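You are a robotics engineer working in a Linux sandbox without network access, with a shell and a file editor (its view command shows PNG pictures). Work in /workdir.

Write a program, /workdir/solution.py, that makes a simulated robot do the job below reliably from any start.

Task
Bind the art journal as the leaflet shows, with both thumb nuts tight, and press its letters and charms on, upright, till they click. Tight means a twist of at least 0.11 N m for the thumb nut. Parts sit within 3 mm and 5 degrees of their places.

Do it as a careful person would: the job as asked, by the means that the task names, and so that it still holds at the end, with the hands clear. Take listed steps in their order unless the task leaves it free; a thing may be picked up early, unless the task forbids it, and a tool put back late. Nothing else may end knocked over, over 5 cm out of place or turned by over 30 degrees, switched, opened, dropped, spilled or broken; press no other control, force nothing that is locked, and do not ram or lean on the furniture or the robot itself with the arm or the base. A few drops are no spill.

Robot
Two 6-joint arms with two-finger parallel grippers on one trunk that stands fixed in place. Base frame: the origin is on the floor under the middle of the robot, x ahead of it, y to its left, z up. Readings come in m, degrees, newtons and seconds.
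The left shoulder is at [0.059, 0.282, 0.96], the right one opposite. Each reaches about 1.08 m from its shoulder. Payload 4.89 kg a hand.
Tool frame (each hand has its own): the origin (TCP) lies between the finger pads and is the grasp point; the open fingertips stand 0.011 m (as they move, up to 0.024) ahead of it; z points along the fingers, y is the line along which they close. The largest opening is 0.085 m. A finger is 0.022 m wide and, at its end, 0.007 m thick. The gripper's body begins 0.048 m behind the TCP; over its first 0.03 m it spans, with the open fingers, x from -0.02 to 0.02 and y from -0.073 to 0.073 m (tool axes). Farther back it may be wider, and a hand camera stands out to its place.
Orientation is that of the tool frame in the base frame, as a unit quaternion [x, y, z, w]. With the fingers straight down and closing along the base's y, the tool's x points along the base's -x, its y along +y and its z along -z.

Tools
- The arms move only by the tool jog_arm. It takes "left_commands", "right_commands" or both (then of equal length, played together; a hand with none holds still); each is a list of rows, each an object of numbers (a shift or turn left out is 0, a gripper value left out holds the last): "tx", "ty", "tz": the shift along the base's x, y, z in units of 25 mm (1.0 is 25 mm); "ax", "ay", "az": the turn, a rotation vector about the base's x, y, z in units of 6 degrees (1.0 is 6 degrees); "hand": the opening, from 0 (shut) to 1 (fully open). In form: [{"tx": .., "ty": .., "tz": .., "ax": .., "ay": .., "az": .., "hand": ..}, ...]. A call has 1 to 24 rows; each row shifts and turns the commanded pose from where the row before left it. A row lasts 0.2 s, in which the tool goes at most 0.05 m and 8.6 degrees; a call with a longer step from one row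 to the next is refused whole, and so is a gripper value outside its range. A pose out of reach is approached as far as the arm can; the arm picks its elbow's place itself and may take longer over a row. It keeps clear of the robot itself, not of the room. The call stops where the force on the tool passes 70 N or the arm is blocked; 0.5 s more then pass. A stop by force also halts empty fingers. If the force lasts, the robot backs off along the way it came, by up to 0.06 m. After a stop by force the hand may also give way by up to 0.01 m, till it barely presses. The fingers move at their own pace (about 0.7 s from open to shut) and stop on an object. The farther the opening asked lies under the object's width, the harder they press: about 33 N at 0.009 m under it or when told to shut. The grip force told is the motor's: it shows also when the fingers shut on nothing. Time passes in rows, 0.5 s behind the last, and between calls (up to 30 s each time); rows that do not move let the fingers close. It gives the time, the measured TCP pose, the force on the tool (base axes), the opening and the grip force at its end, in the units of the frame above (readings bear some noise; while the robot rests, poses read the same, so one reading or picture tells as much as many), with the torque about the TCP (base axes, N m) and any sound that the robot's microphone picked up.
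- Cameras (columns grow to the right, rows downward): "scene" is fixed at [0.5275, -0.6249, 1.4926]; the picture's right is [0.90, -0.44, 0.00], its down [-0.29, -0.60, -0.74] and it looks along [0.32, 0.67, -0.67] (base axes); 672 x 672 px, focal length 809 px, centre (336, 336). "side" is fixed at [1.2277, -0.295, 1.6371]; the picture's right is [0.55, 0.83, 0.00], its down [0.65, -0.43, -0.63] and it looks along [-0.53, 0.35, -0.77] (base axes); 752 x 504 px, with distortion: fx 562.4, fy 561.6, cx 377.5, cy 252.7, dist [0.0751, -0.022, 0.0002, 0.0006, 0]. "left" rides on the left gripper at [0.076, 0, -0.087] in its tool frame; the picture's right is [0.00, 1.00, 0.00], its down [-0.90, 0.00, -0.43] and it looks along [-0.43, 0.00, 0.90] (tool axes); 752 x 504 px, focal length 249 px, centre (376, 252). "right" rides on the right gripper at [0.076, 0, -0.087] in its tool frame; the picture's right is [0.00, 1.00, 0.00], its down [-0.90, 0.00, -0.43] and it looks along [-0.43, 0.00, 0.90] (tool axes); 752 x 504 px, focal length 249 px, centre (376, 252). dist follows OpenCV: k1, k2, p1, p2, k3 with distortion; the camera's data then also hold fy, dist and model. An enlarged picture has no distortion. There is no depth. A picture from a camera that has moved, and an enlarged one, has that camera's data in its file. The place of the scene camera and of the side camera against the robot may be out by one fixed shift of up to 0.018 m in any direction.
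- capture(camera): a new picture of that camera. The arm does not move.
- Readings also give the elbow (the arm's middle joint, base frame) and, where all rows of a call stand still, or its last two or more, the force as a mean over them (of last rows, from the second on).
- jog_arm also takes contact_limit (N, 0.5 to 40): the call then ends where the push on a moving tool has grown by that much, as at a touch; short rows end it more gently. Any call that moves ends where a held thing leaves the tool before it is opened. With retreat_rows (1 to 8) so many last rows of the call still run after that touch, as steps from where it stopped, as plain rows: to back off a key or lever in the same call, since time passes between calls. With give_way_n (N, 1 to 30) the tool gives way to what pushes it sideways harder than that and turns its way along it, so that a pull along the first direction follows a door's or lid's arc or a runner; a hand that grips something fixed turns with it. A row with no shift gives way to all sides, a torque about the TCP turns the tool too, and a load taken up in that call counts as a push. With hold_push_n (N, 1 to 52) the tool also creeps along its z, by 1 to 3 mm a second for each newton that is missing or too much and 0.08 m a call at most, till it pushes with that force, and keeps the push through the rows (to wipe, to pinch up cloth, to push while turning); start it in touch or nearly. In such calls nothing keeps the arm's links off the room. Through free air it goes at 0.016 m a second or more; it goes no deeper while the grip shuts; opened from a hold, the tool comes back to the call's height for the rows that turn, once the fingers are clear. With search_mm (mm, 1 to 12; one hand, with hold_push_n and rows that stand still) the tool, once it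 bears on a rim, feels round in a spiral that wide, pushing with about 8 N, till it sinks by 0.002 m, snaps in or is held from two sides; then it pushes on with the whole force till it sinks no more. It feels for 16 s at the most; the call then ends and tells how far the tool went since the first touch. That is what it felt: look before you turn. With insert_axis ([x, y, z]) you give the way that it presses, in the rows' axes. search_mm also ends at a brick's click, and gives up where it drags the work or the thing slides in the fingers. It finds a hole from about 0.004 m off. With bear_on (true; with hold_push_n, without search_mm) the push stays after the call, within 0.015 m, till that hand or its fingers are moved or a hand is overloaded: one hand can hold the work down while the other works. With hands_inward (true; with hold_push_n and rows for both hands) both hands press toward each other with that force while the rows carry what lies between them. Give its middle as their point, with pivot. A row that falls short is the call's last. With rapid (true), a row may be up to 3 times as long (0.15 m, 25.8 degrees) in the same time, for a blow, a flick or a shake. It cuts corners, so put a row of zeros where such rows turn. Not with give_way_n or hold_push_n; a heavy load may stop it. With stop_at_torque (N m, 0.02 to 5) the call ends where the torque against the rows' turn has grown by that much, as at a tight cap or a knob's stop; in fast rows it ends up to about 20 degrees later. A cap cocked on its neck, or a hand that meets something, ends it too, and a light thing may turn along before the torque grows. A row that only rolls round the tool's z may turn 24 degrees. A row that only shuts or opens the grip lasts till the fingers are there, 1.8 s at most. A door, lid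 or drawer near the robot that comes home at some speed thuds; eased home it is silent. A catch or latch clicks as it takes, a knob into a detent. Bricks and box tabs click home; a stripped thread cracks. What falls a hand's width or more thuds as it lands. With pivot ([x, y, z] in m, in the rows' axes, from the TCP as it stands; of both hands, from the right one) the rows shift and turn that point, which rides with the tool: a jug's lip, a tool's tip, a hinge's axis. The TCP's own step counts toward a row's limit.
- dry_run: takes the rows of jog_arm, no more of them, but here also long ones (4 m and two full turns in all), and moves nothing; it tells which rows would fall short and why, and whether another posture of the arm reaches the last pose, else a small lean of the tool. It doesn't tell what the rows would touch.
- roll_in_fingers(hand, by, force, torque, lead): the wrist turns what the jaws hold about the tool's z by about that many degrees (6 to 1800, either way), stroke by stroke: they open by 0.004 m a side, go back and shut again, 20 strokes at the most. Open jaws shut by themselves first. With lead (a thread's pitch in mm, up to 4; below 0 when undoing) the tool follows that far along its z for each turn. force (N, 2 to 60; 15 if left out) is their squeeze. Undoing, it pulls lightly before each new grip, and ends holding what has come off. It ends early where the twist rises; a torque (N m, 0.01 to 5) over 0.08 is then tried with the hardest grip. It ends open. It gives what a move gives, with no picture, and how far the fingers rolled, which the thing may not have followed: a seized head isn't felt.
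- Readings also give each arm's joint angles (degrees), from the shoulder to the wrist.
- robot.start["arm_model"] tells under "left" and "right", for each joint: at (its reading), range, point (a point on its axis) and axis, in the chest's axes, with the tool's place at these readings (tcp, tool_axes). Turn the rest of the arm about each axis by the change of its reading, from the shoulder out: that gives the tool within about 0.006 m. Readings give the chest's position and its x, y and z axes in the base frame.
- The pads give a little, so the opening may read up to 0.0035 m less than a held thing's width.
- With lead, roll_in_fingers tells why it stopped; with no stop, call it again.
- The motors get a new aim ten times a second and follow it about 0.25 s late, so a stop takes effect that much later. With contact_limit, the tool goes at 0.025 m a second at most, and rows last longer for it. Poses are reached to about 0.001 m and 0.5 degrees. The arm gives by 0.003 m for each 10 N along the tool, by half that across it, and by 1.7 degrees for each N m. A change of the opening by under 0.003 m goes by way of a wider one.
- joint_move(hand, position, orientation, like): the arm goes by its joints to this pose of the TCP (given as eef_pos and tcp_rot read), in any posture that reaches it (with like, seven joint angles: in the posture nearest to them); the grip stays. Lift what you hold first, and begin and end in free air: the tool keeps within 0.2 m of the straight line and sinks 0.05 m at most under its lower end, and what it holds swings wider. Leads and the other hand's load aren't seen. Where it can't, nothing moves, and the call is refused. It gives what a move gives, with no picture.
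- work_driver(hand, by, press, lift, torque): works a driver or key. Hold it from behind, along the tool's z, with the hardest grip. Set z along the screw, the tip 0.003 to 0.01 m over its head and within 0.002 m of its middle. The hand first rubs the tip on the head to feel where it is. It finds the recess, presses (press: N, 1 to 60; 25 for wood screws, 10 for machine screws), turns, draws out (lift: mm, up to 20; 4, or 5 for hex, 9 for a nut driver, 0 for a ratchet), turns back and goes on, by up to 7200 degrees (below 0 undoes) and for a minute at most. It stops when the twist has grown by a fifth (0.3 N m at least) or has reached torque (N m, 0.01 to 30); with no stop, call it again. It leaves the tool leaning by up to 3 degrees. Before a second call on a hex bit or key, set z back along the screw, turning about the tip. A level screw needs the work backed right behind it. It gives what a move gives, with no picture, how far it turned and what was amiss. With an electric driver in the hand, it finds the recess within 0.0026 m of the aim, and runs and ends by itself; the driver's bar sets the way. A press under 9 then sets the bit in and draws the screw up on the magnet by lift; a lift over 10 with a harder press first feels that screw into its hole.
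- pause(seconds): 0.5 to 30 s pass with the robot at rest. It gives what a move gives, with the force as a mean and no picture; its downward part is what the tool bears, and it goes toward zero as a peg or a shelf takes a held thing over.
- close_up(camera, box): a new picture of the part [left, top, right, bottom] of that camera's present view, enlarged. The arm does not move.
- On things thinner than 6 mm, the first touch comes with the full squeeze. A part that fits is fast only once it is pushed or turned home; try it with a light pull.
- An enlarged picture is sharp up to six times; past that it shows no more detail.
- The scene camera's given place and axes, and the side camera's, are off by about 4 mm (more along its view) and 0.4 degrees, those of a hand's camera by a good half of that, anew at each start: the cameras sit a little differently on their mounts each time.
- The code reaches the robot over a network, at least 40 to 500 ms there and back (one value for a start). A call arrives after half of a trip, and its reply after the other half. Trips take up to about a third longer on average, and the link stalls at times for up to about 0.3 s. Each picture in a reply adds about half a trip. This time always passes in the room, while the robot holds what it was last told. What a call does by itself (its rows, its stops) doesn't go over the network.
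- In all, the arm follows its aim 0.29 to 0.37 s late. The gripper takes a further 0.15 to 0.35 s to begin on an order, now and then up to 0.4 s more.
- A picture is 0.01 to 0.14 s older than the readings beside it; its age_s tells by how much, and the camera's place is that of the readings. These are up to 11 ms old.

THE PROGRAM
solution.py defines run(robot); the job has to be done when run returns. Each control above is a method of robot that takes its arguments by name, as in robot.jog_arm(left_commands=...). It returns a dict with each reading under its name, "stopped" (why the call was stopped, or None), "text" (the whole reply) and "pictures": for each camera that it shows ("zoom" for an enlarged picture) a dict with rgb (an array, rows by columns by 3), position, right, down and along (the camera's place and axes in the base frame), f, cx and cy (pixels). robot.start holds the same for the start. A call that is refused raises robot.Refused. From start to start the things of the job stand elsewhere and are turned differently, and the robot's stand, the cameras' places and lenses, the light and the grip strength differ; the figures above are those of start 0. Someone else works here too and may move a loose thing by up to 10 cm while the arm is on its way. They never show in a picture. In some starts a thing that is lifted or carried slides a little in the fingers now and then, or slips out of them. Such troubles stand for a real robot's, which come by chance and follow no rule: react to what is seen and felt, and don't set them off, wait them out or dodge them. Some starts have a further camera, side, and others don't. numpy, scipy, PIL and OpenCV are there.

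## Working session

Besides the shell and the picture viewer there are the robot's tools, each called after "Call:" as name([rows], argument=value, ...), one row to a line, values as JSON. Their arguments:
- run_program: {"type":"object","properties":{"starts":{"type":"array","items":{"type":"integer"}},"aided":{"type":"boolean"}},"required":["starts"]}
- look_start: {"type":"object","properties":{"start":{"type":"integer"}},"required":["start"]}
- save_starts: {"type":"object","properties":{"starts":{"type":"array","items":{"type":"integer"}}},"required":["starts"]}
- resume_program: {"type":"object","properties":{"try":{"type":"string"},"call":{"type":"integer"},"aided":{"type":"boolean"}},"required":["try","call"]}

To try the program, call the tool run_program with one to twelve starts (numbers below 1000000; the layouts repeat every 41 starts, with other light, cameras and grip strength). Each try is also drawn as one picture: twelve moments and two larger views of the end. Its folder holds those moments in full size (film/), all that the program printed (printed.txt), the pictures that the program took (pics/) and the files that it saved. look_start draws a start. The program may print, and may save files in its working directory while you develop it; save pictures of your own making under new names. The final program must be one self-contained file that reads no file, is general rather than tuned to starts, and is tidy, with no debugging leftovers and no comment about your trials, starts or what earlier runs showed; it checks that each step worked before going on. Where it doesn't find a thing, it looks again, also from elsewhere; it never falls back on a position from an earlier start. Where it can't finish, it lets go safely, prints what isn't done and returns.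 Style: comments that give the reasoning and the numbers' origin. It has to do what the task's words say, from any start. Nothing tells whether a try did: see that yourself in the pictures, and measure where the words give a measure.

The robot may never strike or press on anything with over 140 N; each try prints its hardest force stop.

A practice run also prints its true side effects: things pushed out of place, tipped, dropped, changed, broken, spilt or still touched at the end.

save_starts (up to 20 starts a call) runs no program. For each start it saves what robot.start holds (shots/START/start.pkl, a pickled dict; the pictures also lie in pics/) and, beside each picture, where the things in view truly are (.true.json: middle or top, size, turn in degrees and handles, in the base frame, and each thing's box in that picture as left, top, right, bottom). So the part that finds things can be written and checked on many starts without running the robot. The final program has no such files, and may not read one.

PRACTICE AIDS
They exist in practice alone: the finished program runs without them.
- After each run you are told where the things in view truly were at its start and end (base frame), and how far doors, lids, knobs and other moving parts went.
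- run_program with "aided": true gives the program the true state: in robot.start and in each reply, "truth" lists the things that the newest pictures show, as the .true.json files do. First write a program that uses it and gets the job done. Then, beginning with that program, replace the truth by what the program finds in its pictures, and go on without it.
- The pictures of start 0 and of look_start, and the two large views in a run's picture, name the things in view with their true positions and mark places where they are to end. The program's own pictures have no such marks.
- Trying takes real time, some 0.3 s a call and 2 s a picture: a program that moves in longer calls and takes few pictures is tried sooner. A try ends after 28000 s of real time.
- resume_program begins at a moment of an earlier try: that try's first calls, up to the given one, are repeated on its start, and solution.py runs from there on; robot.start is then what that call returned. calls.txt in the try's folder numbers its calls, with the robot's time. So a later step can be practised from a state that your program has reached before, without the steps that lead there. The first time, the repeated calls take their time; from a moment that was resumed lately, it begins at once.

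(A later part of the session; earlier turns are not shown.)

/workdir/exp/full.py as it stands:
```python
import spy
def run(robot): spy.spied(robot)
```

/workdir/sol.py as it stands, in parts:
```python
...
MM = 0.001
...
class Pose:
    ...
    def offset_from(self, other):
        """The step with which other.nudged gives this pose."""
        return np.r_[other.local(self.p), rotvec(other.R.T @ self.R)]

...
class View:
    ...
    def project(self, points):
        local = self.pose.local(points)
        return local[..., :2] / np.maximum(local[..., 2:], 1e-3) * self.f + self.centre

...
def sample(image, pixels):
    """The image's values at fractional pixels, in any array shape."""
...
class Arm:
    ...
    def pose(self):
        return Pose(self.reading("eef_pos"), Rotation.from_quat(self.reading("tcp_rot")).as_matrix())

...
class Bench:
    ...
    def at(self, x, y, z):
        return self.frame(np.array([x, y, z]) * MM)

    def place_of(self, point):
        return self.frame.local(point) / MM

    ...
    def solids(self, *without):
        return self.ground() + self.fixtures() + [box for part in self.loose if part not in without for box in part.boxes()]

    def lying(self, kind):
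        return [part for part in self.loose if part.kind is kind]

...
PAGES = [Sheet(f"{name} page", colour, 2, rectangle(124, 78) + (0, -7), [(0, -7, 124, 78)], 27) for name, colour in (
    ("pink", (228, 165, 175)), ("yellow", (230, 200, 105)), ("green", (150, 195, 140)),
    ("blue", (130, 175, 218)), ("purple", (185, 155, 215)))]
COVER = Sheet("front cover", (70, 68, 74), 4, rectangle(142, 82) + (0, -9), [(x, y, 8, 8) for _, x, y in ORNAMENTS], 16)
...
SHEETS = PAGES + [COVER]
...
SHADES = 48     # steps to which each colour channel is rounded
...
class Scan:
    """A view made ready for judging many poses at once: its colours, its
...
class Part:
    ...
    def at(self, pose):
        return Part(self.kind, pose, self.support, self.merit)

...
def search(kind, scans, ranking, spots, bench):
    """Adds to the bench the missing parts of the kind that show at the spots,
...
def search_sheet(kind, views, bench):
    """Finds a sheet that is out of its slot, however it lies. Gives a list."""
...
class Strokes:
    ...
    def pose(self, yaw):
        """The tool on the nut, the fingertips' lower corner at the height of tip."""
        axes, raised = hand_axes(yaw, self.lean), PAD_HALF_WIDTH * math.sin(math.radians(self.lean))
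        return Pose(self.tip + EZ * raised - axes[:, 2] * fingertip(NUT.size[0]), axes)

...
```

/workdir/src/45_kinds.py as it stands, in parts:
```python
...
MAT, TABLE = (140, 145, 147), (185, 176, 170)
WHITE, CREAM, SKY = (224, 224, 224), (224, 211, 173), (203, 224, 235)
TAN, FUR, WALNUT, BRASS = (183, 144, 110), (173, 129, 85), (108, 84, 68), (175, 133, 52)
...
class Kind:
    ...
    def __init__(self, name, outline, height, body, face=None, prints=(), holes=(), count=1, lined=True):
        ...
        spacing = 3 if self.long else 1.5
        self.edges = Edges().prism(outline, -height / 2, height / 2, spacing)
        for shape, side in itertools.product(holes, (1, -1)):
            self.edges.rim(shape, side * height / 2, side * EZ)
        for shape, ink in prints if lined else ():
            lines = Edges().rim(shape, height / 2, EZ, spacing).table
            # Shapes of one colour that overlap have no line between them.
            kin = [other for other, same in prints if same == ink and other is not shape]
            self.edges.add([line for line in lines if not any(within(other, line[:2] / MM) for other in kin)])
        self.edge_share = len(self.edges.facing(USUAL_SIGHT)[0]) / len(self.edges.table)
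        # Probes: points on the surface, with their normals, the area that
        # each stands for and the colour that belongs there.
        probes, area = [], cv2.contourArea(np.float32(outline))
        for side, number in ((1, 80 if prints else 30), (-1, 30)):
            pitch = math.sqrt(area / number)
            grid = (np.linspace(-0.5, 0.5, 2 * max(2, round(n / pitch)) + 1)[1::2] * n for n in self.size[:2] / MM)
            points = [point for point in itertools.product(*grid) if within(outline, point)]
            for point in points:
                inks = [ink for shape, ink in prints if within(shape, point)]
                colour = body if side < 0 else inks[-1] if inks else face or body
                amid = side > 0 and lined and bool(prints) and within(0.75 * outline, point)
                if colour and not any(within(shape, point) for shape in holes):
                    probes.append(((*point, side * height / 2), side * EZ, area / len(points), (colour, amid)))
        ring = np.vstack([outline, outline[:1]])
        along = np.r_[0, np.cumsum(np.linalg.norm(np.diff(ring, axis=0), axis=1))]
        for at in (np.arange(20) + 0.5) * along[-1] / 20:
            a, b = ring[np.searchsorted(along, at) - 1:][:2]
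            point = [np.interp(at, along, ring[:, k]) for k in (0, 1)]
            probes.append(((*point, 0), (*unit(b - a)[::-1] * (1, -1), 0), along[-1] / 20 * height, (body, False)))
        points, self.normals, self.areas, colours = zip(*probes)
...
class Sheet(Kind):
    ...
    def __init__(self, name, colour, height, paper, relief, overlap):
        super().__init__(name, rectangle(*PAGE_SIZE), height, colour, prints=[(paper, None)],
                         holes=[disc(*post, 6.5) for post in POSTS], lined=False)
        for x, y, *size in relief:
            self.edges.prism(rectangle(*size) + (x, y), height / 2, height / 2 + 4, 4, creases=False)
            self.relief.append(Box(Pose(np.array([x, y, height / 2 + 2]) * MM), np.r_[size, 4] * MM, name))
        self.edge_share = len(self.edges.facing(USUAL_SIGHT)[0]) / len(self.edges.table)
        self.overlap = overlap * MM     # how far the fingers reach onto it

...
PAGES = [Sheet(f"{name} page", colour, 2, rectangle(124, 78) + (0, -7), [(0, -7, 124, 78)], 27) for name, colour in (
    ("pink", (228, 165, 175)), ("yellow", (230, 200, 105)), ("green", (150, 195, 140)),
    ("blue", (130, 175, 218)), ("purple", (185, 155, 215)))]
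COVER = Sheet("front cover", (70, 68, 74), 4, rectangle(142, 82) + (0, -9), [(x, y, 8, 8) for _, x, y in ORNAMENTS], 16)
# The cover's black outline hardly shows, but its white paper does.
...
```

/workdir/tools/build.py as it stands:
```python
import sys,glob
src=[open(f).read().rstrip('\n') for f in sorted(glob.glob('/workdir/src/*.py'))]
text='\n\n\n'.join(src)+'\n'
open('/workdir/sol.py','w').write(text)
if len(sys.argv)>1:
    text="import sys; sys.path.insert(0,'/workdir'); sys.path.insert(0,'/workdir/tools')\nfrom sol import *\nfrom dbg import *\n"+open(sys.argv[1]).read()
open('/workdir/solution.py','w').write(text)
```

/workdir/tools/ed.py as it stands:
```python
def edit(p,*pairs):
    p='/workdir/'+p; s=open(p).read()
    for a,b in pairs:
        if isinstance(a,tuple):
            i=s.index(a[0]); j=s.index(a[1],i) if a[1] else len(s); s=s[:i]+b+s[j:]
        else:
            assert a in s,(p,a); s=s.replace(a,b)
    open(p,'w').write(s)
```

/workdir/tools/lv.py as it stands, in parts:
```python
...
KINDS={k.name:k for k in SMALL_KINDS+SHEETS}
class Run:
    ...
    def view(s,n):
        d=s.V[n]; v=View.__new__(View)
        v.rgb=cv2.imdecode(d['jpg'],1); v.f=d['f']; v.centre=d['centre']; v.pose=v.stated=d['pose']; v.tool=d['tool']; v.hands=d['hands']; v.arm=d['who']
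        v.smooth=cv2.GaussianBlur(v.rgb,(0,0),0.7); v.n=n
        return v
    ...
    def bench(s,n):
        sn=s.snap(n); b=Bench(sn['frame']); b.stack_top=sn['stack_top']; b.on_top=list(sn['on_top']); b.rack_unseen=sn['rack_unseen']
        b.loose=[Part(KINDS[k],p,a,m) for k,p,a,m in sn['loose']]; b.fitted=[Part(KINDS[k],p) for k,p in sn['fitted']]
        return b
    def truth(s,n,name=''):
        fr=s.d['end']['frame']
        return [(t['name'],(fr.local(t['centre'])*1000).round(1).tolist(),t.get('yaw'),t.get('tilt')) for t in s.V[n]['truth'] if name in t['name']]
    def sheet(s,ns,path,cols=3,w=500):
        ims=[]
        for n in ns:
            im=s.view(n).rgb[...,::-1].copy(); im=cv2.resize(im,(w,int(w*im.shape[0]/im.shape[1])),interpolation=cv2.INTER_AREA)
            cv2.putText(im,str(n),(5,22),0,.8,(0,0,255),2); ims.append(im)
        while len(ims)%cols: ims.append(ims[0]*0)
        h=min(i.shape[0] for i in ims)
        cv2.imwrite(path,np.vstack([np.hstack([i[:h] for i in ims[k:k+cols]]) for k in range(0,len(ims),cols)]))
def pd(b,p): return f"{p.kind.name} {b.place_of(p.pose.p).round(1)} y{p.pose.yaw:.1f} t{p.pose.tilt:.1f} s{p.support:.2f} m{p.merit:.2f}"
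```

```bash
cd /workdir; for d in runs/018_start8 runs/021_start{12,19,3} runs/022_start24; do echo == $d; grep -B3 -A6 "MISHAP.*slipped" $d/log.txt | grep " pick \|picked\|MISHAP\|STOP\|HEARD\|^ *[0-9.]*     \|search_sheet" | sed 's/ T\[[^]]*\]//g; s/ F\[[^]]*\]//g; s/| err.*//' | cut -c1-200; done; cat runs/022_start25/printed.txt 2>/dev/null | head; ls runs/022_start25
```

```text
== runs/018_start8
  144.7 picked l p[-34.7 175.8  49.1] w18.0/22.4
  147.1  HEARD thud
  147.1  STOP stopped in row 8 (left hand): the held thing left the tool; the commanded pose is now the measured one
  147.1  MISHAP the spacer strip slipped out of the fingers [-13.1  91.6 102.1] view 26 l p[-13.2  91.5 124.7] w0.1/16.9 r p[-228.8 -509.   271.8] w14.0/0.0
  156.2     letter D [ 14.8 214.7   6.2] y-0.5 t1.9 s0.80 m0.45 
  156.2     letter A [-56.  214.7   5.8] y-36.5 t1.2 s0.85 m0.48 
  156.2     spacer strip [-28.8  77.    2. ] y174.8 t0.0 s0.86 m0.74 
  156.2 pick spacer strip [ 42.1 325.2  10. ] y90.0 t0.0 s0.90 m0.72 
== runs/021_start12
  876.2 picked l p[-28.7 320.1  51.3] w17.3/43.5
  878.6  STOP stopped in row 8 (left hand): the held thing left the tool; the commanded pose is now the measured one
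  878.6  MISHAP the thumb nut slipped out of the fingers [-32.4 219.4 112.6] view 101 l p[-32.5 219.3 132.5] w0.0/35.5 r p[-277.5 -510.7  269.5] w85.0/0.0
  887.0     thumb nut [-53.  372.1  10.3] y-146.3 t37.1 s0.88 m0.66 
  887.0 pick thumb nut [-53.  372.1  10.3] y-146.3 t37.1 s0.88 m0.66 
  913.3 picked l p[-50.6 358.9  51.4] w17.2/43.6
== runs/021_start19
  248.5 pick green page [  -0.  -160.5   54. ] y-0.6 t90.0 s0.41 m0.44 
  264.8  STOP stopped in row 5 (right hand): the held thing left the tool; the commanded pose is now the measured one
  264.8  MISHAP the green page slipped out of the fingers [  -0.4 -160.6  192.9] view 35 l p[-378.4  439.3  269.8] w0.0/19.4 r p[ -71.7 -157.9  224.2] w0.0/19.7
  272.8 search_sheet green page [36, 37, 38] ['green page [ -53.3 -159.4   53.8] y0.1 t90.4 s0.61 m0.42 
  272.8 pick green page [ -53.3 -159.4   53.8] y0.1 t90.4 s0.61 m0.42 
  287.1 picked r p[-124.5 -157.6  224.1] w6.4/23.1
  946.6 picked l p[-23.6 139.7  52.2] w18.5/23.9
  949.2  STOP stopped in row 8 (left hand): the held thing left the tool; the commanded pose is now the measured one
  949.2  MISHAP the thumb nut slipped out of the fingers [-13.7 124.5 114.8] view 89 l p[-13.2 124.3 137. ] w0.0/19.9 r p[-378.4 -460.2  270.2] w12.0/0.0
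  958.4     letter D [-110.5  129.3    2.8] y58.2 t29.1 s0.87 m0.60 
  958.4     thumb nut [-26.1 139.1   6. ] y112.5 t0.0 s0.87 m0.60 
  958.4 pick thumb nut [-26.1 139.1   6. ] y112.5 t0.0 s0.87 m0.60 
  970.9 picked l p[-28.  138.6  51.9] w17.0/23.8
== runs/021_start3
  632.5 picked l p[-109.6  446.    41. ] w17.6/42.1
  635.5  STOP stopped in row 9 (left hand): the held thing left the tool; the commanded pose is now the measured one
  635.5  MISHAP the spacer strip slipped out of the fingers [-85.5 355.6  59.9] view 74 l p[-47.2 401.9  83.1] w0.2/30.3 r p[-278.1 -408.7  269.9] w14.0/0.1
  644.9     letter D [-23.9 177.1   5. ] y38.6 t0.0 s0.85 m0.60 
  644.9     thumb nut [-30.7 215.5   6. ] y101.7 t0.0 s0.74 m0.71 
  644.9     spacer strip [-122.   383.2   -6.8] y83.8 t0.0 s0.81 m0.75 
  644.9 pick spacer strip [-122.   383.2   -6.8] y83.8 t0.0 s0.81 m0.75 
  909.6 picked l p[ -9.1 119.5  51.6] w18.1/42.7
  911.7  STOP stopped in row 7 (left hand): the held thing left the tool; the commanded pose is now the measured one
  911.7  MISHAP the thumb nut slipped out of the fingers [-28.7  69.5 104.5] view 111 l p[-29.1  69.5 125.4] w0.0/34.3 r p[-278.5 -409.6  270.1] w85.3/0.1
  920.0     thumb nut [ 29.8 129.8   6. ] y92.5 t0.0 s0.80 m0.64 
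  920.0 pick thumb nut [91.6 86.9  6. ] y17.1 t0.0 s0.80 m0.73 
  933.2 picked l p[89.4 85.9 51.9] w17.4/42.2
== runs/022_start24
  300.4 picked l p[ 80.3 317.5  50.8] w17.9/24.0
  303.3  STOP  the held thing left the tool
  303.3  MISHAP the spacer strip slipped out of the fingers [ 58.3 202.9 115.4] view 42 l p[ 40.7 208.2 139.1] w0.1/19.4 r p[-378.6 -409.8  269.5] w14.6/0.0
  311.1     spacer strip [ 62.2 227.9  11.5] y177.3 t0.0 s0.90 m0.81 
  311.1 pick spacer strip [ 62.2 227.9  11.5] y177.3 t0.0 s0.90 m0.81 
  325.7 picked l p[ 44.6 228.9  60. ] w17.9/23.6
Trying again: the front cover does not show in the fingers.
Stopped: no front cover can be found. Not done: the front cover, the spine bar on the front cover, the near thumb nut, the far thumb nut, tightening the near thumb nut again, measuring the cover's studs, the letter D, the letter A, the letter D, the books charm, the heart charm, the bear charm, the last check.
V.pkl
calls.txt
film
film.png
log.txt
pics
printed.txt
solution.py
```

```bash
cd /workdir; python3 - <<'E'
import sys; sys.path.insert(0,'tools')
from lv import *
ims=[]
for name,ns in (('022_start130',[28,29,30]),('022_start131',[23,24,25]),('022_start129',[28,29,30]),('022_start136',[23,25,32])):
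    r=Run(name); r.sheet(ns,'/tmp/t.png',3,440); ims.append(cv2.imread('/tmp/t.png'))
cv2.imwrite('/tmp/a.png',np.vstack(ims))
E
```

```text
(no output)
```

View /tmp/a.png

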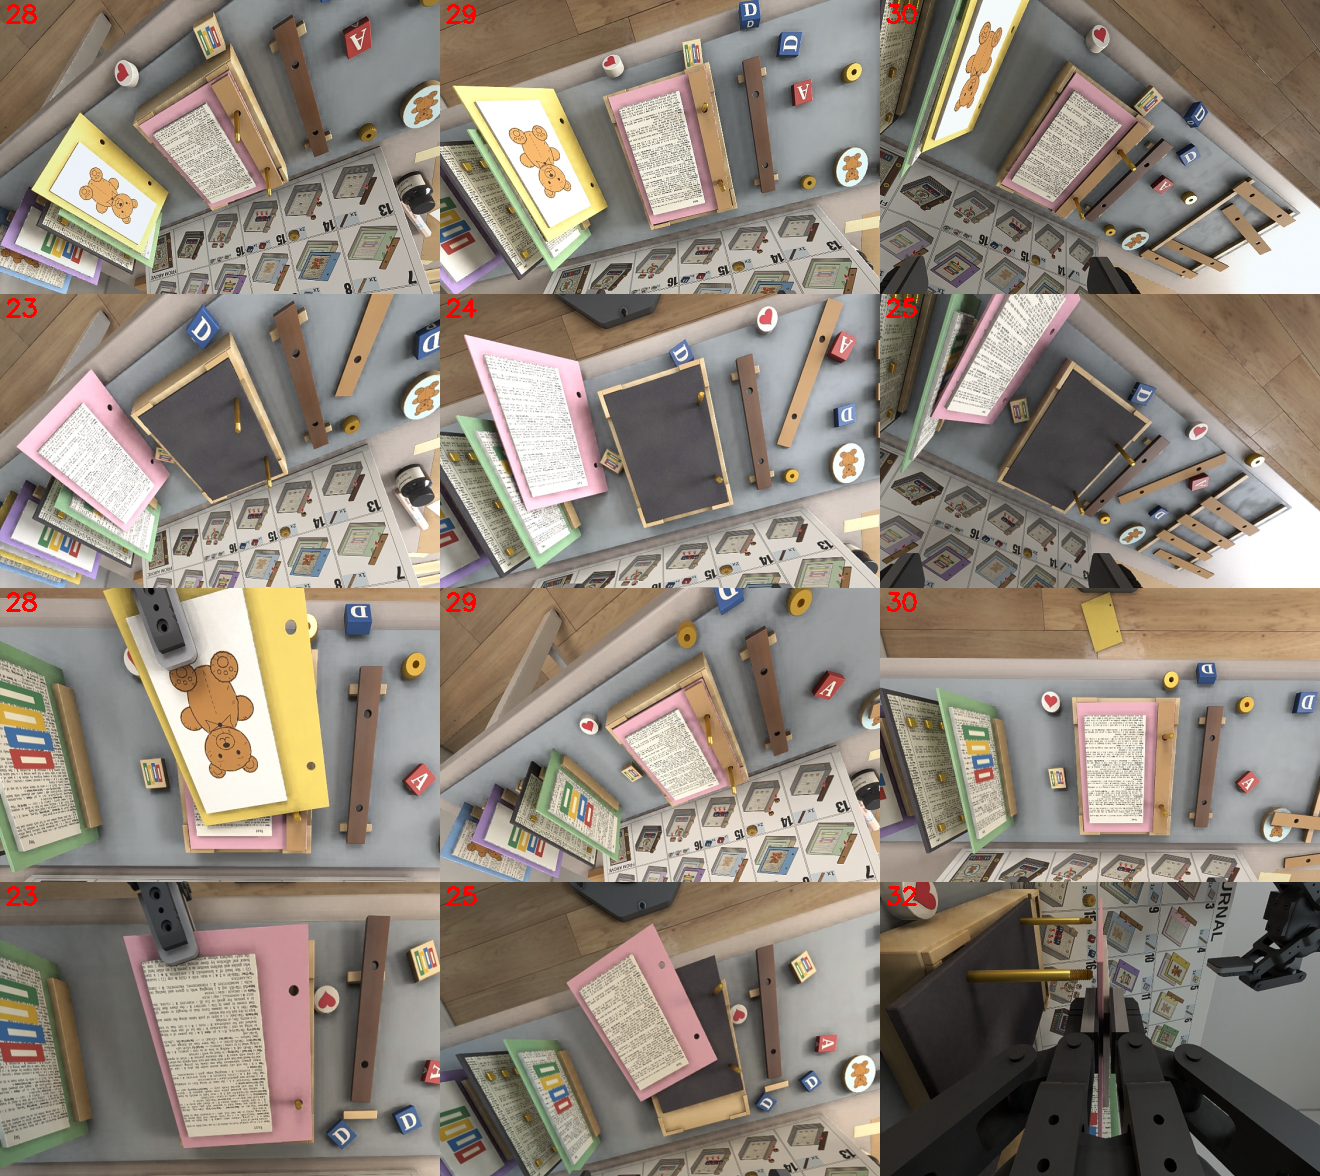

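```bash
cd /workdir; cat > /tmp/col.py <<'E'
import sys,re; sys.path.insert(0,'tools')
from lv import *
import collections
C=collections.defaultdict(list)
def gain_of(scan):
    # recover balanced image from shades
    s=scan.shades; idx=np.stack([s//SHADES**2,s//SHADES%SHADES,s%SHADES],-1)
    return ((idx+.5)/SHADES)**2*300
for name in ['021_start3','021_start4','021_start12','021_start19','022_start24','022_start25','022_start29']:
    r=Run(name)
    for line in open(f'runs/{name}/log.txt'):
        m=re.search(r' sheet (\d+) (\w+ \w+)',line)
        if not m or m.group(2) not in KINDS or KINDS[m.group(2)] not in SHEETS: continue
        n=int(m.group(1)); k=KINDS[m.group(2)]; b=r.bench(n); v=r.view(n); sc=Scan(v,b.solids()); im=gain_of(sc)
        z=b.stack_top+(0 if k is PAGES[0] else 4.4)+k.size[2]/MM
        pts=np.array([b.at(x,y,z) for x in range(-25,26,5) for y in (38,42,46,50)])
        pap=np.array([b.at(x,y,z+(0 if k is COVER else 4)) for x in range(-56,57,4) for y in range(-42,29,4)])
        f=lambda P:sample(im.astype(np.float32),v.project(P))
        C[k.name].append(np.r_[np.median(f(pts),0),np.median(f(pap),0),np.mean(f(pap),0)])
    # rack
    for n in (0,):
        pass
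for k,v in C.items(): print(k); print(np.array(v).round(0).astype(int))
E
OMP_NUM_THREADS=1 python3 /tmp/col.py; sed -n 1,240p src/35_shapes.py | grep -n "def \|^class " 
```

```text
pink page
[[235 183 203 222 221 212 215 209 202]
 [246 186 203 237 232 217 223 214 202]
 [235 183 193 218 216 202 215 208 197]
 [224 183 203 208 212 210 199 203 202]
 [258 203 224 239 239 234 234 231 227]
 [235 183 193 229 227 214 220 213 201]
 [235 183 193 227 221 207 217 208 196]]
yellow page
[[246 224 121 258 258 246 232 213 185]
 [258 224 121 258 258 246 235 215 186]
 [235 214 113 246 246 235 222 205 179]
 [235 224 121 235 246 246 217 206 186]
 [294 258 138 292 282 282 264 242 218]
 [247 224 118 258 258 246 233 213 187]
 [235 214 113 246 246 235 222 204 177]]
green page
[[164 203 155 220 210 194 202 200 182]
 [164 203 164 219 203 193 204 199 179]
 [164 203 155 218 206 188 199 197 176]
 [164 203 155 196 200 193 180 187 179]
 [193 235 183 240 233 224 220 226 210]
 [164 203 155 217 205 194 199 197 179]
 [164 193 155 216 200 183 198 194 174]]
blue page
[[155 193 235 203 200 200 201 191 177]
 [164 203 246 206 196 197 209 197 179]
 [155 193 235 202 198 193 203 193 174]
 [155 193 235 203 192 196 194 191 178]
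 [183 235 282 240 240 238 240 231 213]
 [155 193 235 211 208 201 209 196 177]
 [155 189 224 205 202 194 203 191 174]]
purple page
[[193 164 224 258 258 246 227 221 208]
 [203 173 235 270 270 258 232 225 213]
 [183 164 224 246 246 246 214 215 204]
 [183 164 224 246 258 246 213 218 205]
 [235 203 282 294 294 294 258 255 248]
 [193 164 224 258 258 246 226 220 210]
 [183 164 214 235 246 235 206 208 199]]
front cover
[[ 78  72  78 202 201 196 194 192 185]
 [ 85  78  81 236 228 214 226 218 201]
 [ 78  73  78 217 214 202 213 210 195]
 [ 76  72  77 187 192 189 182 186 181]
 [ 98  92  99 256 262 253 249 253 240]
 [ 78  72  78 223 216 200 214 207 190]]
5:class Box:
8:    def __init__(self, pose, size, name="", oval=False):
11:    def distance(self, points):
19:    def met_at(self, eye, ways):
29:    def hides(self, eye, points, short=0.7 * MM):
35:def hand_spheres(opening_mm):
63:def clearance(spheres, poses, solids):
77:def hands_met_at(view, ways):
92:def in_sight(view, points, solids=()):
103:def rectangle(x, y):
107:def ellipse(x, y, count=40):
112:class Edges:
117:    def __init__(self):
120:    def add(self, rows):
123:    def line(self, start, end, face_a, face_b, crease, spacing):
129:    def prism(self, outline, low, high, spacing, creases=True):
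140:    def rim(self, outline, z, face=EZ, spacing=np.inf):
146:    def facing(self, eye):
154:def edge_evidence(view, points, directions, reach):
185:class Fit:
189:    def __init__(self, pose, support=0.0, count=0):
193:def fit_edges(edges, pose, views, reaches=(3, 2, 1.2, 0.7), leeway=None, solids=(), frame=Pose()):
232:def plan_view(view, frame, x_range, y_range, pixel):
```

```bash
cd /workdir; sed -n 1,100p src/35_shapes.py; sed -n 154,231p src/35_shapes.py
```

```text
# ======================================================================
# Solids: what hides things and what the hand must keep clear of
# ======================================================================

class Box:
    """A box; if oval, only the upright cylinder that fits into it is solid."""

    def __init__(self, pose, size, name="", oval=False):
        self.pose, self.half, self.name, self.oval = pose, np.asarray(size, float) / 2, name, oval

    def distance(self, points):
        local = np.abs(self.pose.local(points)) + 1e-9
        over = local - self.half
        if self.oval:
            radius, share = (np.linalg.norm(local[..., :2] / scale, axis=-1) for scale in (1, self.half[:2]))
            over = np.stack([radius - radius / share, over[..., 2]], axis=-1)
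        return np.linalg.norm(np.maximum(over, 0), axis=-1) + np.minimum(over.max(-1), 0)

    def met_at(self, eye, ways):
        """How far along each way from the eye the box is met, as a multiple
        of that way; infinite where it is missed."""
        start, ways = self.pose.local(eye), np.asarray(ways) @ self.pose.R
        ways = np.where(np.abs(ways) < 1e-9, 1e-9, ways)
        half = self.half - 0.2 * MM
        a, b = (-half - start) / ways, (half - start) / ways
        enter, leave = np.minimum(a, b).max(-1), np.maximum(a, b).min(-1)
        return np.where((enter < leave) & (leave > 0), enter, np.inf)

    def hides(self, eye, points, short=0.7 * MM):
        """Whether the line of sight meets the box before it nears the point."""
        return self.met_at(eye, points - eye) < 1 - short / np.linalg.norm(points - eye, axis=-1)


@functools.lru_cache(maxsize=None)
def hand_spheres(opening_mm):
    """The hand as spheres (x, y, z, radius) in the tool frame, measured in
    pictures that the other hand took of it."""
    half, tip = opening_mm / 2, fingertip(opening_mm * MM) / MM
    bend = 0.8 * (1 - opening_mm / 85)
    knuckle = (30.6 + 31.5 * math.cos(bend) + 3.8 * math.sin(bend),
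               -83 + 31.5 * math.sin(bend) - 3.8 * math.cos(bend))
    joint = (half + 25.6, tip - 50)
    links = [  # from (y, z), to (y, z), half width in x, radius
        ((half + 3.5, tip - 3.5), (half + 3.5, tip - 35), 11, 3.5),      # pad
        ((half + 0.5, tip - 0.5), (half + 6.5, tip - 0.5), 11, 0.5),     # its end
        ((half + 9.5, tip - 10), (half + 9.5, tip - 38), 9, 4),          # its back
        ((half + 8, tip - 44), joint, 13.5, 6),
        ((half + 8, tip - 44), (12.7, -77), 19.5, 6),
        (joint, knuckle, 13.5, 7)]
    spheres = []
    for start, end, width, radius in links:
        gap = max(1.3 * radius, 3)
        for y, z in np.linspace(start, end, math.ceil(math.dist(start, end) / gap) + 1):
            for x in np.linspace(radius - width, width - radius, math.ceil(2 * (width - radius) / gap) + 1):
                spheres += [(x, y, z, radius), (x, -y, z, radius)]
    spheres += [(0, y, -68, 20) for y in (-18, 0, 18)]                   # palm
    spheres += [(0, 0, z, 43) for z in range(-112, -300, -25)]           # body, wrist
    spheres += [(-47, 0, -97, 22), (-47, 0, -120, 22)]                   # connector
    spheres += [(86, 0, -99, 22), (58, 0, -113, 12)]                     # camera
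    return np.array(spheres) * MM


def clearance(spheres, poses, solids):
    """The least gap, up to 0.03 m, between the spheres, taken at each pose,
    and the solids."""
    centres = np.array([pose(spheres[:, :3]) for pose in poses])
    middles = centres.mean(0)
    spread = np.linalg.norm(centres - middles, axis=-1).max(0) + spheres[:, 3]
    gaps = np.full(len(poses), 0.03)
    for solid in solids:
        near = solid.distance(middles) < spread + 0.03
        if near.any():
            gaps = np.minimum(gaps, (solid.distance(centres[:, near]) - spheres[near, 3]).min(-1))
    return gaps


def hands_met_at(view, ways):
    """As Box.met_at, for the hands that stood in the view."""
    nearest = np.full(np.shape(ways)[:-1], np.inf)
    lengths = np.linalg.norm(ways, axis=-1)
    for tool, opening in view.hands:
        spheres = hand_spheres(round(opening / MM))
        centres, radii = tool(spheres[:, :3]) - view.pose.p, spheres[:, 3] + 0.7 * MM
        keep = np.linalg.norm(centres, axis=1) > radii + 25 * MM      # not the camera itself
        along = (ways / lengths[..., None]).astype(np.float32) @ centres[keep].T.astype(np.float32)
        inside = (radii ** 2 - (centres ** 2).sum(1))[keep].astype(np.float32) + along ** 2
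        met = np.where((inside > 0) & (along > 0), along - np.sqrt(np.abs(inside)), np.inf)
        nearest = np.minimum(nearest, met.min(-1) / lengths)
    return nearest


def in_sight(view, points, solids=()):
    seen = view.holds(view.project(points), 3) & (hands_met_at(view, points - view.pose.p) > 1)
    for solid in solids:
        seen &= ~solid.hides(view.pose.p, points)
    return seen


# ======================================================================
# Fitting a known shape to the edges in pictures
def edge_evidence(view, points, directions, reach):
    """Looks across each projected edge, as far as reach (m), for the sharpest
    change of colour. Gives the pixels, the normals, pixels per metre, how far
    off (m) the change lies and how plain it is, from 0 to 1."""
    pixels = view.project(points)
    tangent = unit(view.project(points + directions * 0.1 * MM) - pixels)
    normal = tangent[:, ::-1] * (1, -1)
    scale = view.f / view.pose.local(points)[:, 2]
    span = max(2.0, reach * np.median(scale))
    stride = max(0.5, span / 14)
    steps = np.arange(-math.ceil(span / stride) - 2, math.ceil(span / stride) + 3) * stride
    line = pixels[:, None] + normal[:, None] * steps[:, None]
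    ahead, behind = (sample(view.smooth, line + side * tangent[:, None] * max(1.0, stride)).astype(np.float32)
                     for side in (1, -1))
    profile = (ahead + behind) / 2
    # Contrast counts relative to the brightness, and a change along the edge
    # tells of some other line that merely crosses this one.
    level = 40 + profile.mean((1, 2))[:, None]
    across = np.linalg.norm(profile[:, 2:] - profile[:, :-2], axis=2) / level / min(1.0, 2 * stride)
    sideways = np.linalg.norm(ahead - behind, axis=2)[:, 1:-1] / level
    strength = np.maximum(across - 0.5 * sideways, 0)
    inner = strength[:, 1:-1]
    peaks = (inner >= strength[:, :-2]) & (inner >= strength[:, 2:])
    best = np.argmax(np.sqrt(inner) * peaks * np.exp(-0.7 * (steps[2:-2] / span) ** 2), axis=1)
    row = np.arange(len(points))
    before, peak, after = (across[row, best + k] for k in range(3))
    shift = np.clip(0.5 * (after - before) / np.maximum(2 * peak - before - after, 1e-6), -1, 1)
    plain = np.clip((inner[row, best] - 0.025) / 0.075, 0, 1) * peaks[row, best]
    return pixels, normal, scale, (steps[2:-2][best] + shift * stride) / scale, plain


class Fit:
    """A shape's pose, the share of its visible edges that the pictures bear
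    out, and how many edge points showed."""

    def __init__(self, pose, support=0.0, count=0):
        self.pose, self.support, self.count = pose, support, count


def fit_edges(edges, pose, views, reaches=(3, 2, 1.2, 0.7), leeway=None, solids=(), frame=Pose()):
    """Moves the shape till its edges lie on those in the views; the solids
    may hide some of it. Leeway says how far (mm and degrees) it may be from
    the given pose, along and about the axes of a frame that rides on it."""
    start = pose
    leeway = np.array((10, 10, 10, 20, 20, 20) if leeway is None else leeway, float)
    in_frame = np.block([[frame.R.T, frame.R.T @ np.cross(np.eye(3), frame.p).T], [np.zeros((3, 3)), frame.R.T]])
    prior = in_frame.T @ np.diag(np.r_[leeway[:3] * MM, np.radians(leeway[3:])] ** -2) @ in_frame
    for reach in np.array(reaches) * MM:
        slopes, offsets, plain, grain = [], [], [], []
        for view in views:
            local, directions = edges.facing(pose.local(view.pose.p))
            seen = in_sight(view, pose(local), solids)
            if seen.sum() < 5:
                continue
            local, points = local[seen], pose(local[seen])
            pixels, normal, scale, offset, clear = edge_evidence(view, points, directions[seen] @ pose.R.T, reach)
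            # The way, in the shape's axes, in which a point moves across its edge.
            slant = -((pixels - view.centre) / view.f * normal).sum(1)
            way = np.c_[normal, slant] @ view.pose.R.T @ pose.R
            slopes.append(np.c_[way, np.cross(local, way)])
            offsets.append(offset)
            plain.append(clear)
            grain.append(1 / scale)
        if not slopes:
            return Fit(pose)
        slopes, offsets, plain, grain = map(np.concatenate, (slopes, offsets, plain, grain))
        drift, step = pose.offset_from(start), np.zeros(6)
        # Neighbouring points share their errors, so each counts for little.
        noise = 0.3 * MM + grain
        for width in reach * np.array([0.7, 0.5, 0.35, 0.25]):
            weight = plain / (1 + ((offsets - slopes @ step) / np.maximum(width, 0.5 * grain)) ** 2) ** 2 / noise ** 2
            normal_matrix = slopes.T @ (slopes * weight[:, None]) + prior
            step = np.linalg.solve(normal_matrix, slopes.T @ (weight * offsets) - prior @ drift)
        pose = pose.nudged(step)
    near = np.abs(offsets - slopes @ step) < 0.2 * MM + 0.7 * grain
    return Fit(pose, float(np.mean(plain * near)), len(plain))
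```

```bash
cd /workdir; cp -r src /tmp/src_ctx9; python3 - <<'E'
import sys; sys.path.insert(0,'tools')
from ed import edit
edit('src/45_kinds.py',
 ('''("pink", (228, 165, 175)), ("yellow", (230, 200, 105)), ("green", (150, 195, 140)),
    ("blue", (130, 175, 218)), ("purple", (185, 155, 215)))]''','''("pink", (235, 183, 198)), ("yellow", (240, 220, 118)), ("green", (164, 203, 155)),
    ("blue", (155, 193, 235)), ("purple", (190, 164, 224)))]'''),
 ('(70, 68, 74)','(78, 72, 78)'),
 ('prints=[(paper, None)]','prints=[(paper, PAPER)]'),
 ('WHITE, CREAM, SKY = (224, 224, 224), (224, 211, 173), (203, 224, 235)','WHITE, PAPER, CREAM, SKY = (224, 224, 224), (224, 219, 207), (224, 211, 173), (203, 224, 235)'),
 ('if colour and not any(within','if not any(within'))
E
python3 tools/build.py exp/full.py
cat > tools/sh.py <<'E'
"""offline tests of the sheet search"""
import sys,time; sys.path.insert(0,'/workdir/tools')
from lv import *
CASES=[('022_start25','front cover',[61,62,63]),('022_start25','front cover',range(64,72)),('022_start25','front cover',[72,73]),
('022_start36','pink page',[24,25,26]),('022_start130','yellow page',[28,29,30]),('022_start130','yellow page',range(31,39)),('022_start130','yellow page',[39,40]),
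('022_start131','pink page',[23,24,25]),('022_start131','pink page',[27,28,29]),('022_start136','pink page',[24,25,26]),('021_start19','green page',[36,37,38]),
('022_start129','yellow page',[29,30,31]),('022_start129','yellow page',[50,51])]
def rack_cases(name):
    r=Run(name); ns=[n for n,v in enumerate(r.V) if v['who']=='right'][6:8]
    return [(name,k.name,ns) for k in SHEETS]
def one(name,kn,ns,show=None):
    r=Run(name); ns=list(ns); k=KINDS[kn]
    b=r.bench(ns[-1])
    if b.rack_unseen: b=r.bench(next(n for n in range(len(r.V)) if r.V[n]['snap'] and not r.V[n]['snap']['rack_unseen']))
    was=b.lying(k); b.loose=[p for p in b.loose if p.kind is not k]
    t=time.process_time(); f=search_sheet(k,[r.view(n) for n in ns],b)
    tr=[x for n in ns for x in r.truth(n,kn)][:1]
    print(name,kn,ns,f'{time.process_time()-t:.1f}s',[pd(b,p)+f' err {np.linalg.norm(b.place_of(p.pose.p)-tr[0][1]) if tr else -1:.1f}'+(f' rot {np.degrees(np.linalg.norm(p.pose.offset_from(was[0].pose)[3:])):.0f}' if was else '') for p in f],tr[0][1:] if tr and not f else '',flush=True)
if __name__=='__main__':
    a=sys.argv[1:]
    for c in ([CASES[int(i)] for i in a] if a and a[0].isdigit() else rack_cases(a[0]) if a else CASES): one(*c)
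E
export OMP_NUM_THREADS=1; python3 tools/sh.py > /tmp/o1 & python3 tools/sh.py 022_start29 >/tmp/o2; wait; cat /tmp/o1 /tmp/o2
```

```text
022_start25 front cover [61, 62, 63] 2.6s ['front cover [-39.5   3.   77.3] y-2.6 t11.8 s0.90 m0.67 err 2.8'] 
022_start25 front cover [64, 65, 66, 67, 68, 69, 70, 71] 4.8s [] ([-40.0, 1.9, 79.8], -93.0, 12)
022_start25 front cover [72, 73] 2.2s [] ([-40.0, 1.9, 79.8], -93.0, 12)
022_start36 pink page [24, 25, 26] 2.3s ['pink page [-1.4 -0.3 35. ] y-1.0 t0.0 s0.76 m0.50 err -1.0'] 
022_start130 yellow page [28, 29, 30] 1.5s ['yellow page [ -33.3 -137.9   51.7] y1.8 t70.4 s0.83 m0.44 err -1.0'] 
022_start130 yellow page [31, 32, 33, 34, 35, 36, 37, 38] 2.4s ['yellow page [ -33.2 -138.2   51. ] y1.9 t70.1 s0.82 m0.38 err -1.0'] 
022_start130 yellow page [39, 40] 3.2s [] 
022_start131 pink page [23, 24, 25] 1.5s ['pink page [ -53.5 -116.8   45.9] y-7.9 t56.9 s0.76 m0.50 err -1.0'] 
022_start131 pink page [27, 28, 29] 2.7s ['pink page [ -50.8 -108.1   25.6] y-0.0 t27.1 s0.72 m0.45 err -1.0'] 
022_start136 pink page [24, 25, 26] 1.6s ['pink page [-59.6 -37.1  38.4] y13.2 t1.8 s0.77 m0.56 err -1.0'] 
021_start19 green page [36, 37, 38] 1.4s ['green page [ -53.3 -159.5   53.8] y0.2 t90.4 s0.61 m0.34 err -1.0'] 
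022_start129 yellow page [29, 30, 31] 0.7s [] 
022_start129 yellow page [50, 51] 2.5s [] 
022_start29 pink page [21, 82] 2.0s [] 
022_start29 yellow page [21, 82] 1.0s ['yellow page [ 111.7 -331.8  101.2] y165.7 t30.4 s0.65 m0.22 err -1.0'] 
022_start29 green page [21, 82] 1.4s ['green page [ 42.2 -98.6  35.6] y-32.2 t60.5 s0.50 m0.24 err -1.0'] 
022_start29 blue page [21, 82] 1.4s [] 
022_start29 purple page [21, 82] 0.7s ['purple page [  -5.9 -298.1   57.3] y3.1 t93.1 s0.72 m0.35 err -1.0'] 
022_start29 front cover [21, 82] 1.4s [] ([-0.3, -202.5, 54.4], 90.0, 90)
```

```bash
cd /workdir; sed -i "s/ns=\[n for n,v in enumerate(r.V) if v\['who'\]=='right'\]\[6:8\]/ns=[n for n,v in enumerate(r.V) if v['who']=='right' and (not v['snap'] or v['snap']['rack_unseen'])][-2:]/" tools/sh.py; export OMP_NUM_THREADS=1; python3 tools/sh.py 022_start36 > /tmp/o1 & python3 tools/sh.py 022_start29 >/tmp/o2; wait; cat /tmp/o1 /tmp/o2; python3 - <<'E'
import sys; sys.path.insert(0,'tools')
from lv import *
ims=[]
for name,ns in (('022_start130',[39,40,31]),('022_start25',[72,73,66]),('021_start19',[36,37,38])):
    r=Run(name); r.sheet(ns,'/tmp/t.png',3,440); ims.append(cv2.imread('/tmp/t.png'))
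cv2.imwrite('/tmp/a.png',np.vstack(ims))
E
```

```text
022_start36 pink page [20, 21] 2.6s ['pink page [-124.2 -246.7   61.8] y-85.5 t73.1 s0.53 m0.21 err -1.0'] 
022_start36 yellow page [20, 21] 2.5s ['yellow page [ 1.00e-01 -3.39e+02  5.44e+01] y-0.1 t91.2 s0.76 m0.31 err -1.0 rot 1'] 
022_start36 green page [20, 21] 1.0s ['green page [ 45.  -70.    4.9] y-12.4 t72.5 s0.71 m0.27 err -1.0 rot 20'] 
022_start36 blue page [20, 21] 2.3s [] 
022_start36 purple page [20, 21] 3.2s [] 
022_start36 front cover [20, 21] 2.6s [] ([0.1, -202.9, 53.9], 90.0, 90)
022_start29 pink page [20, 21] 2.3s [] 
022_start29 yellow page [20, 21] 1.5s ['yellow page [ 1.000e-01 -3.391e+02  5.380e+01] y-0.1 t91.2 s0.82 m0.47 err -1.0 rot 2'] 
022_start29 green page [20, 21] 2.7s [] 
022_start29 blue page [20, 21] 1.9s ['blue page [  10.9 -382.8   46.1] y-1.2 t91.0 s0.50 m0.32 err -1.0 rot 1'] 
022_start29 purple page [20, 21] 2.4s [] 
022_start29 front cover [20, 21] 3.0s [] ([-0.3, -202.5, 54.4], 90.0, 90)
```

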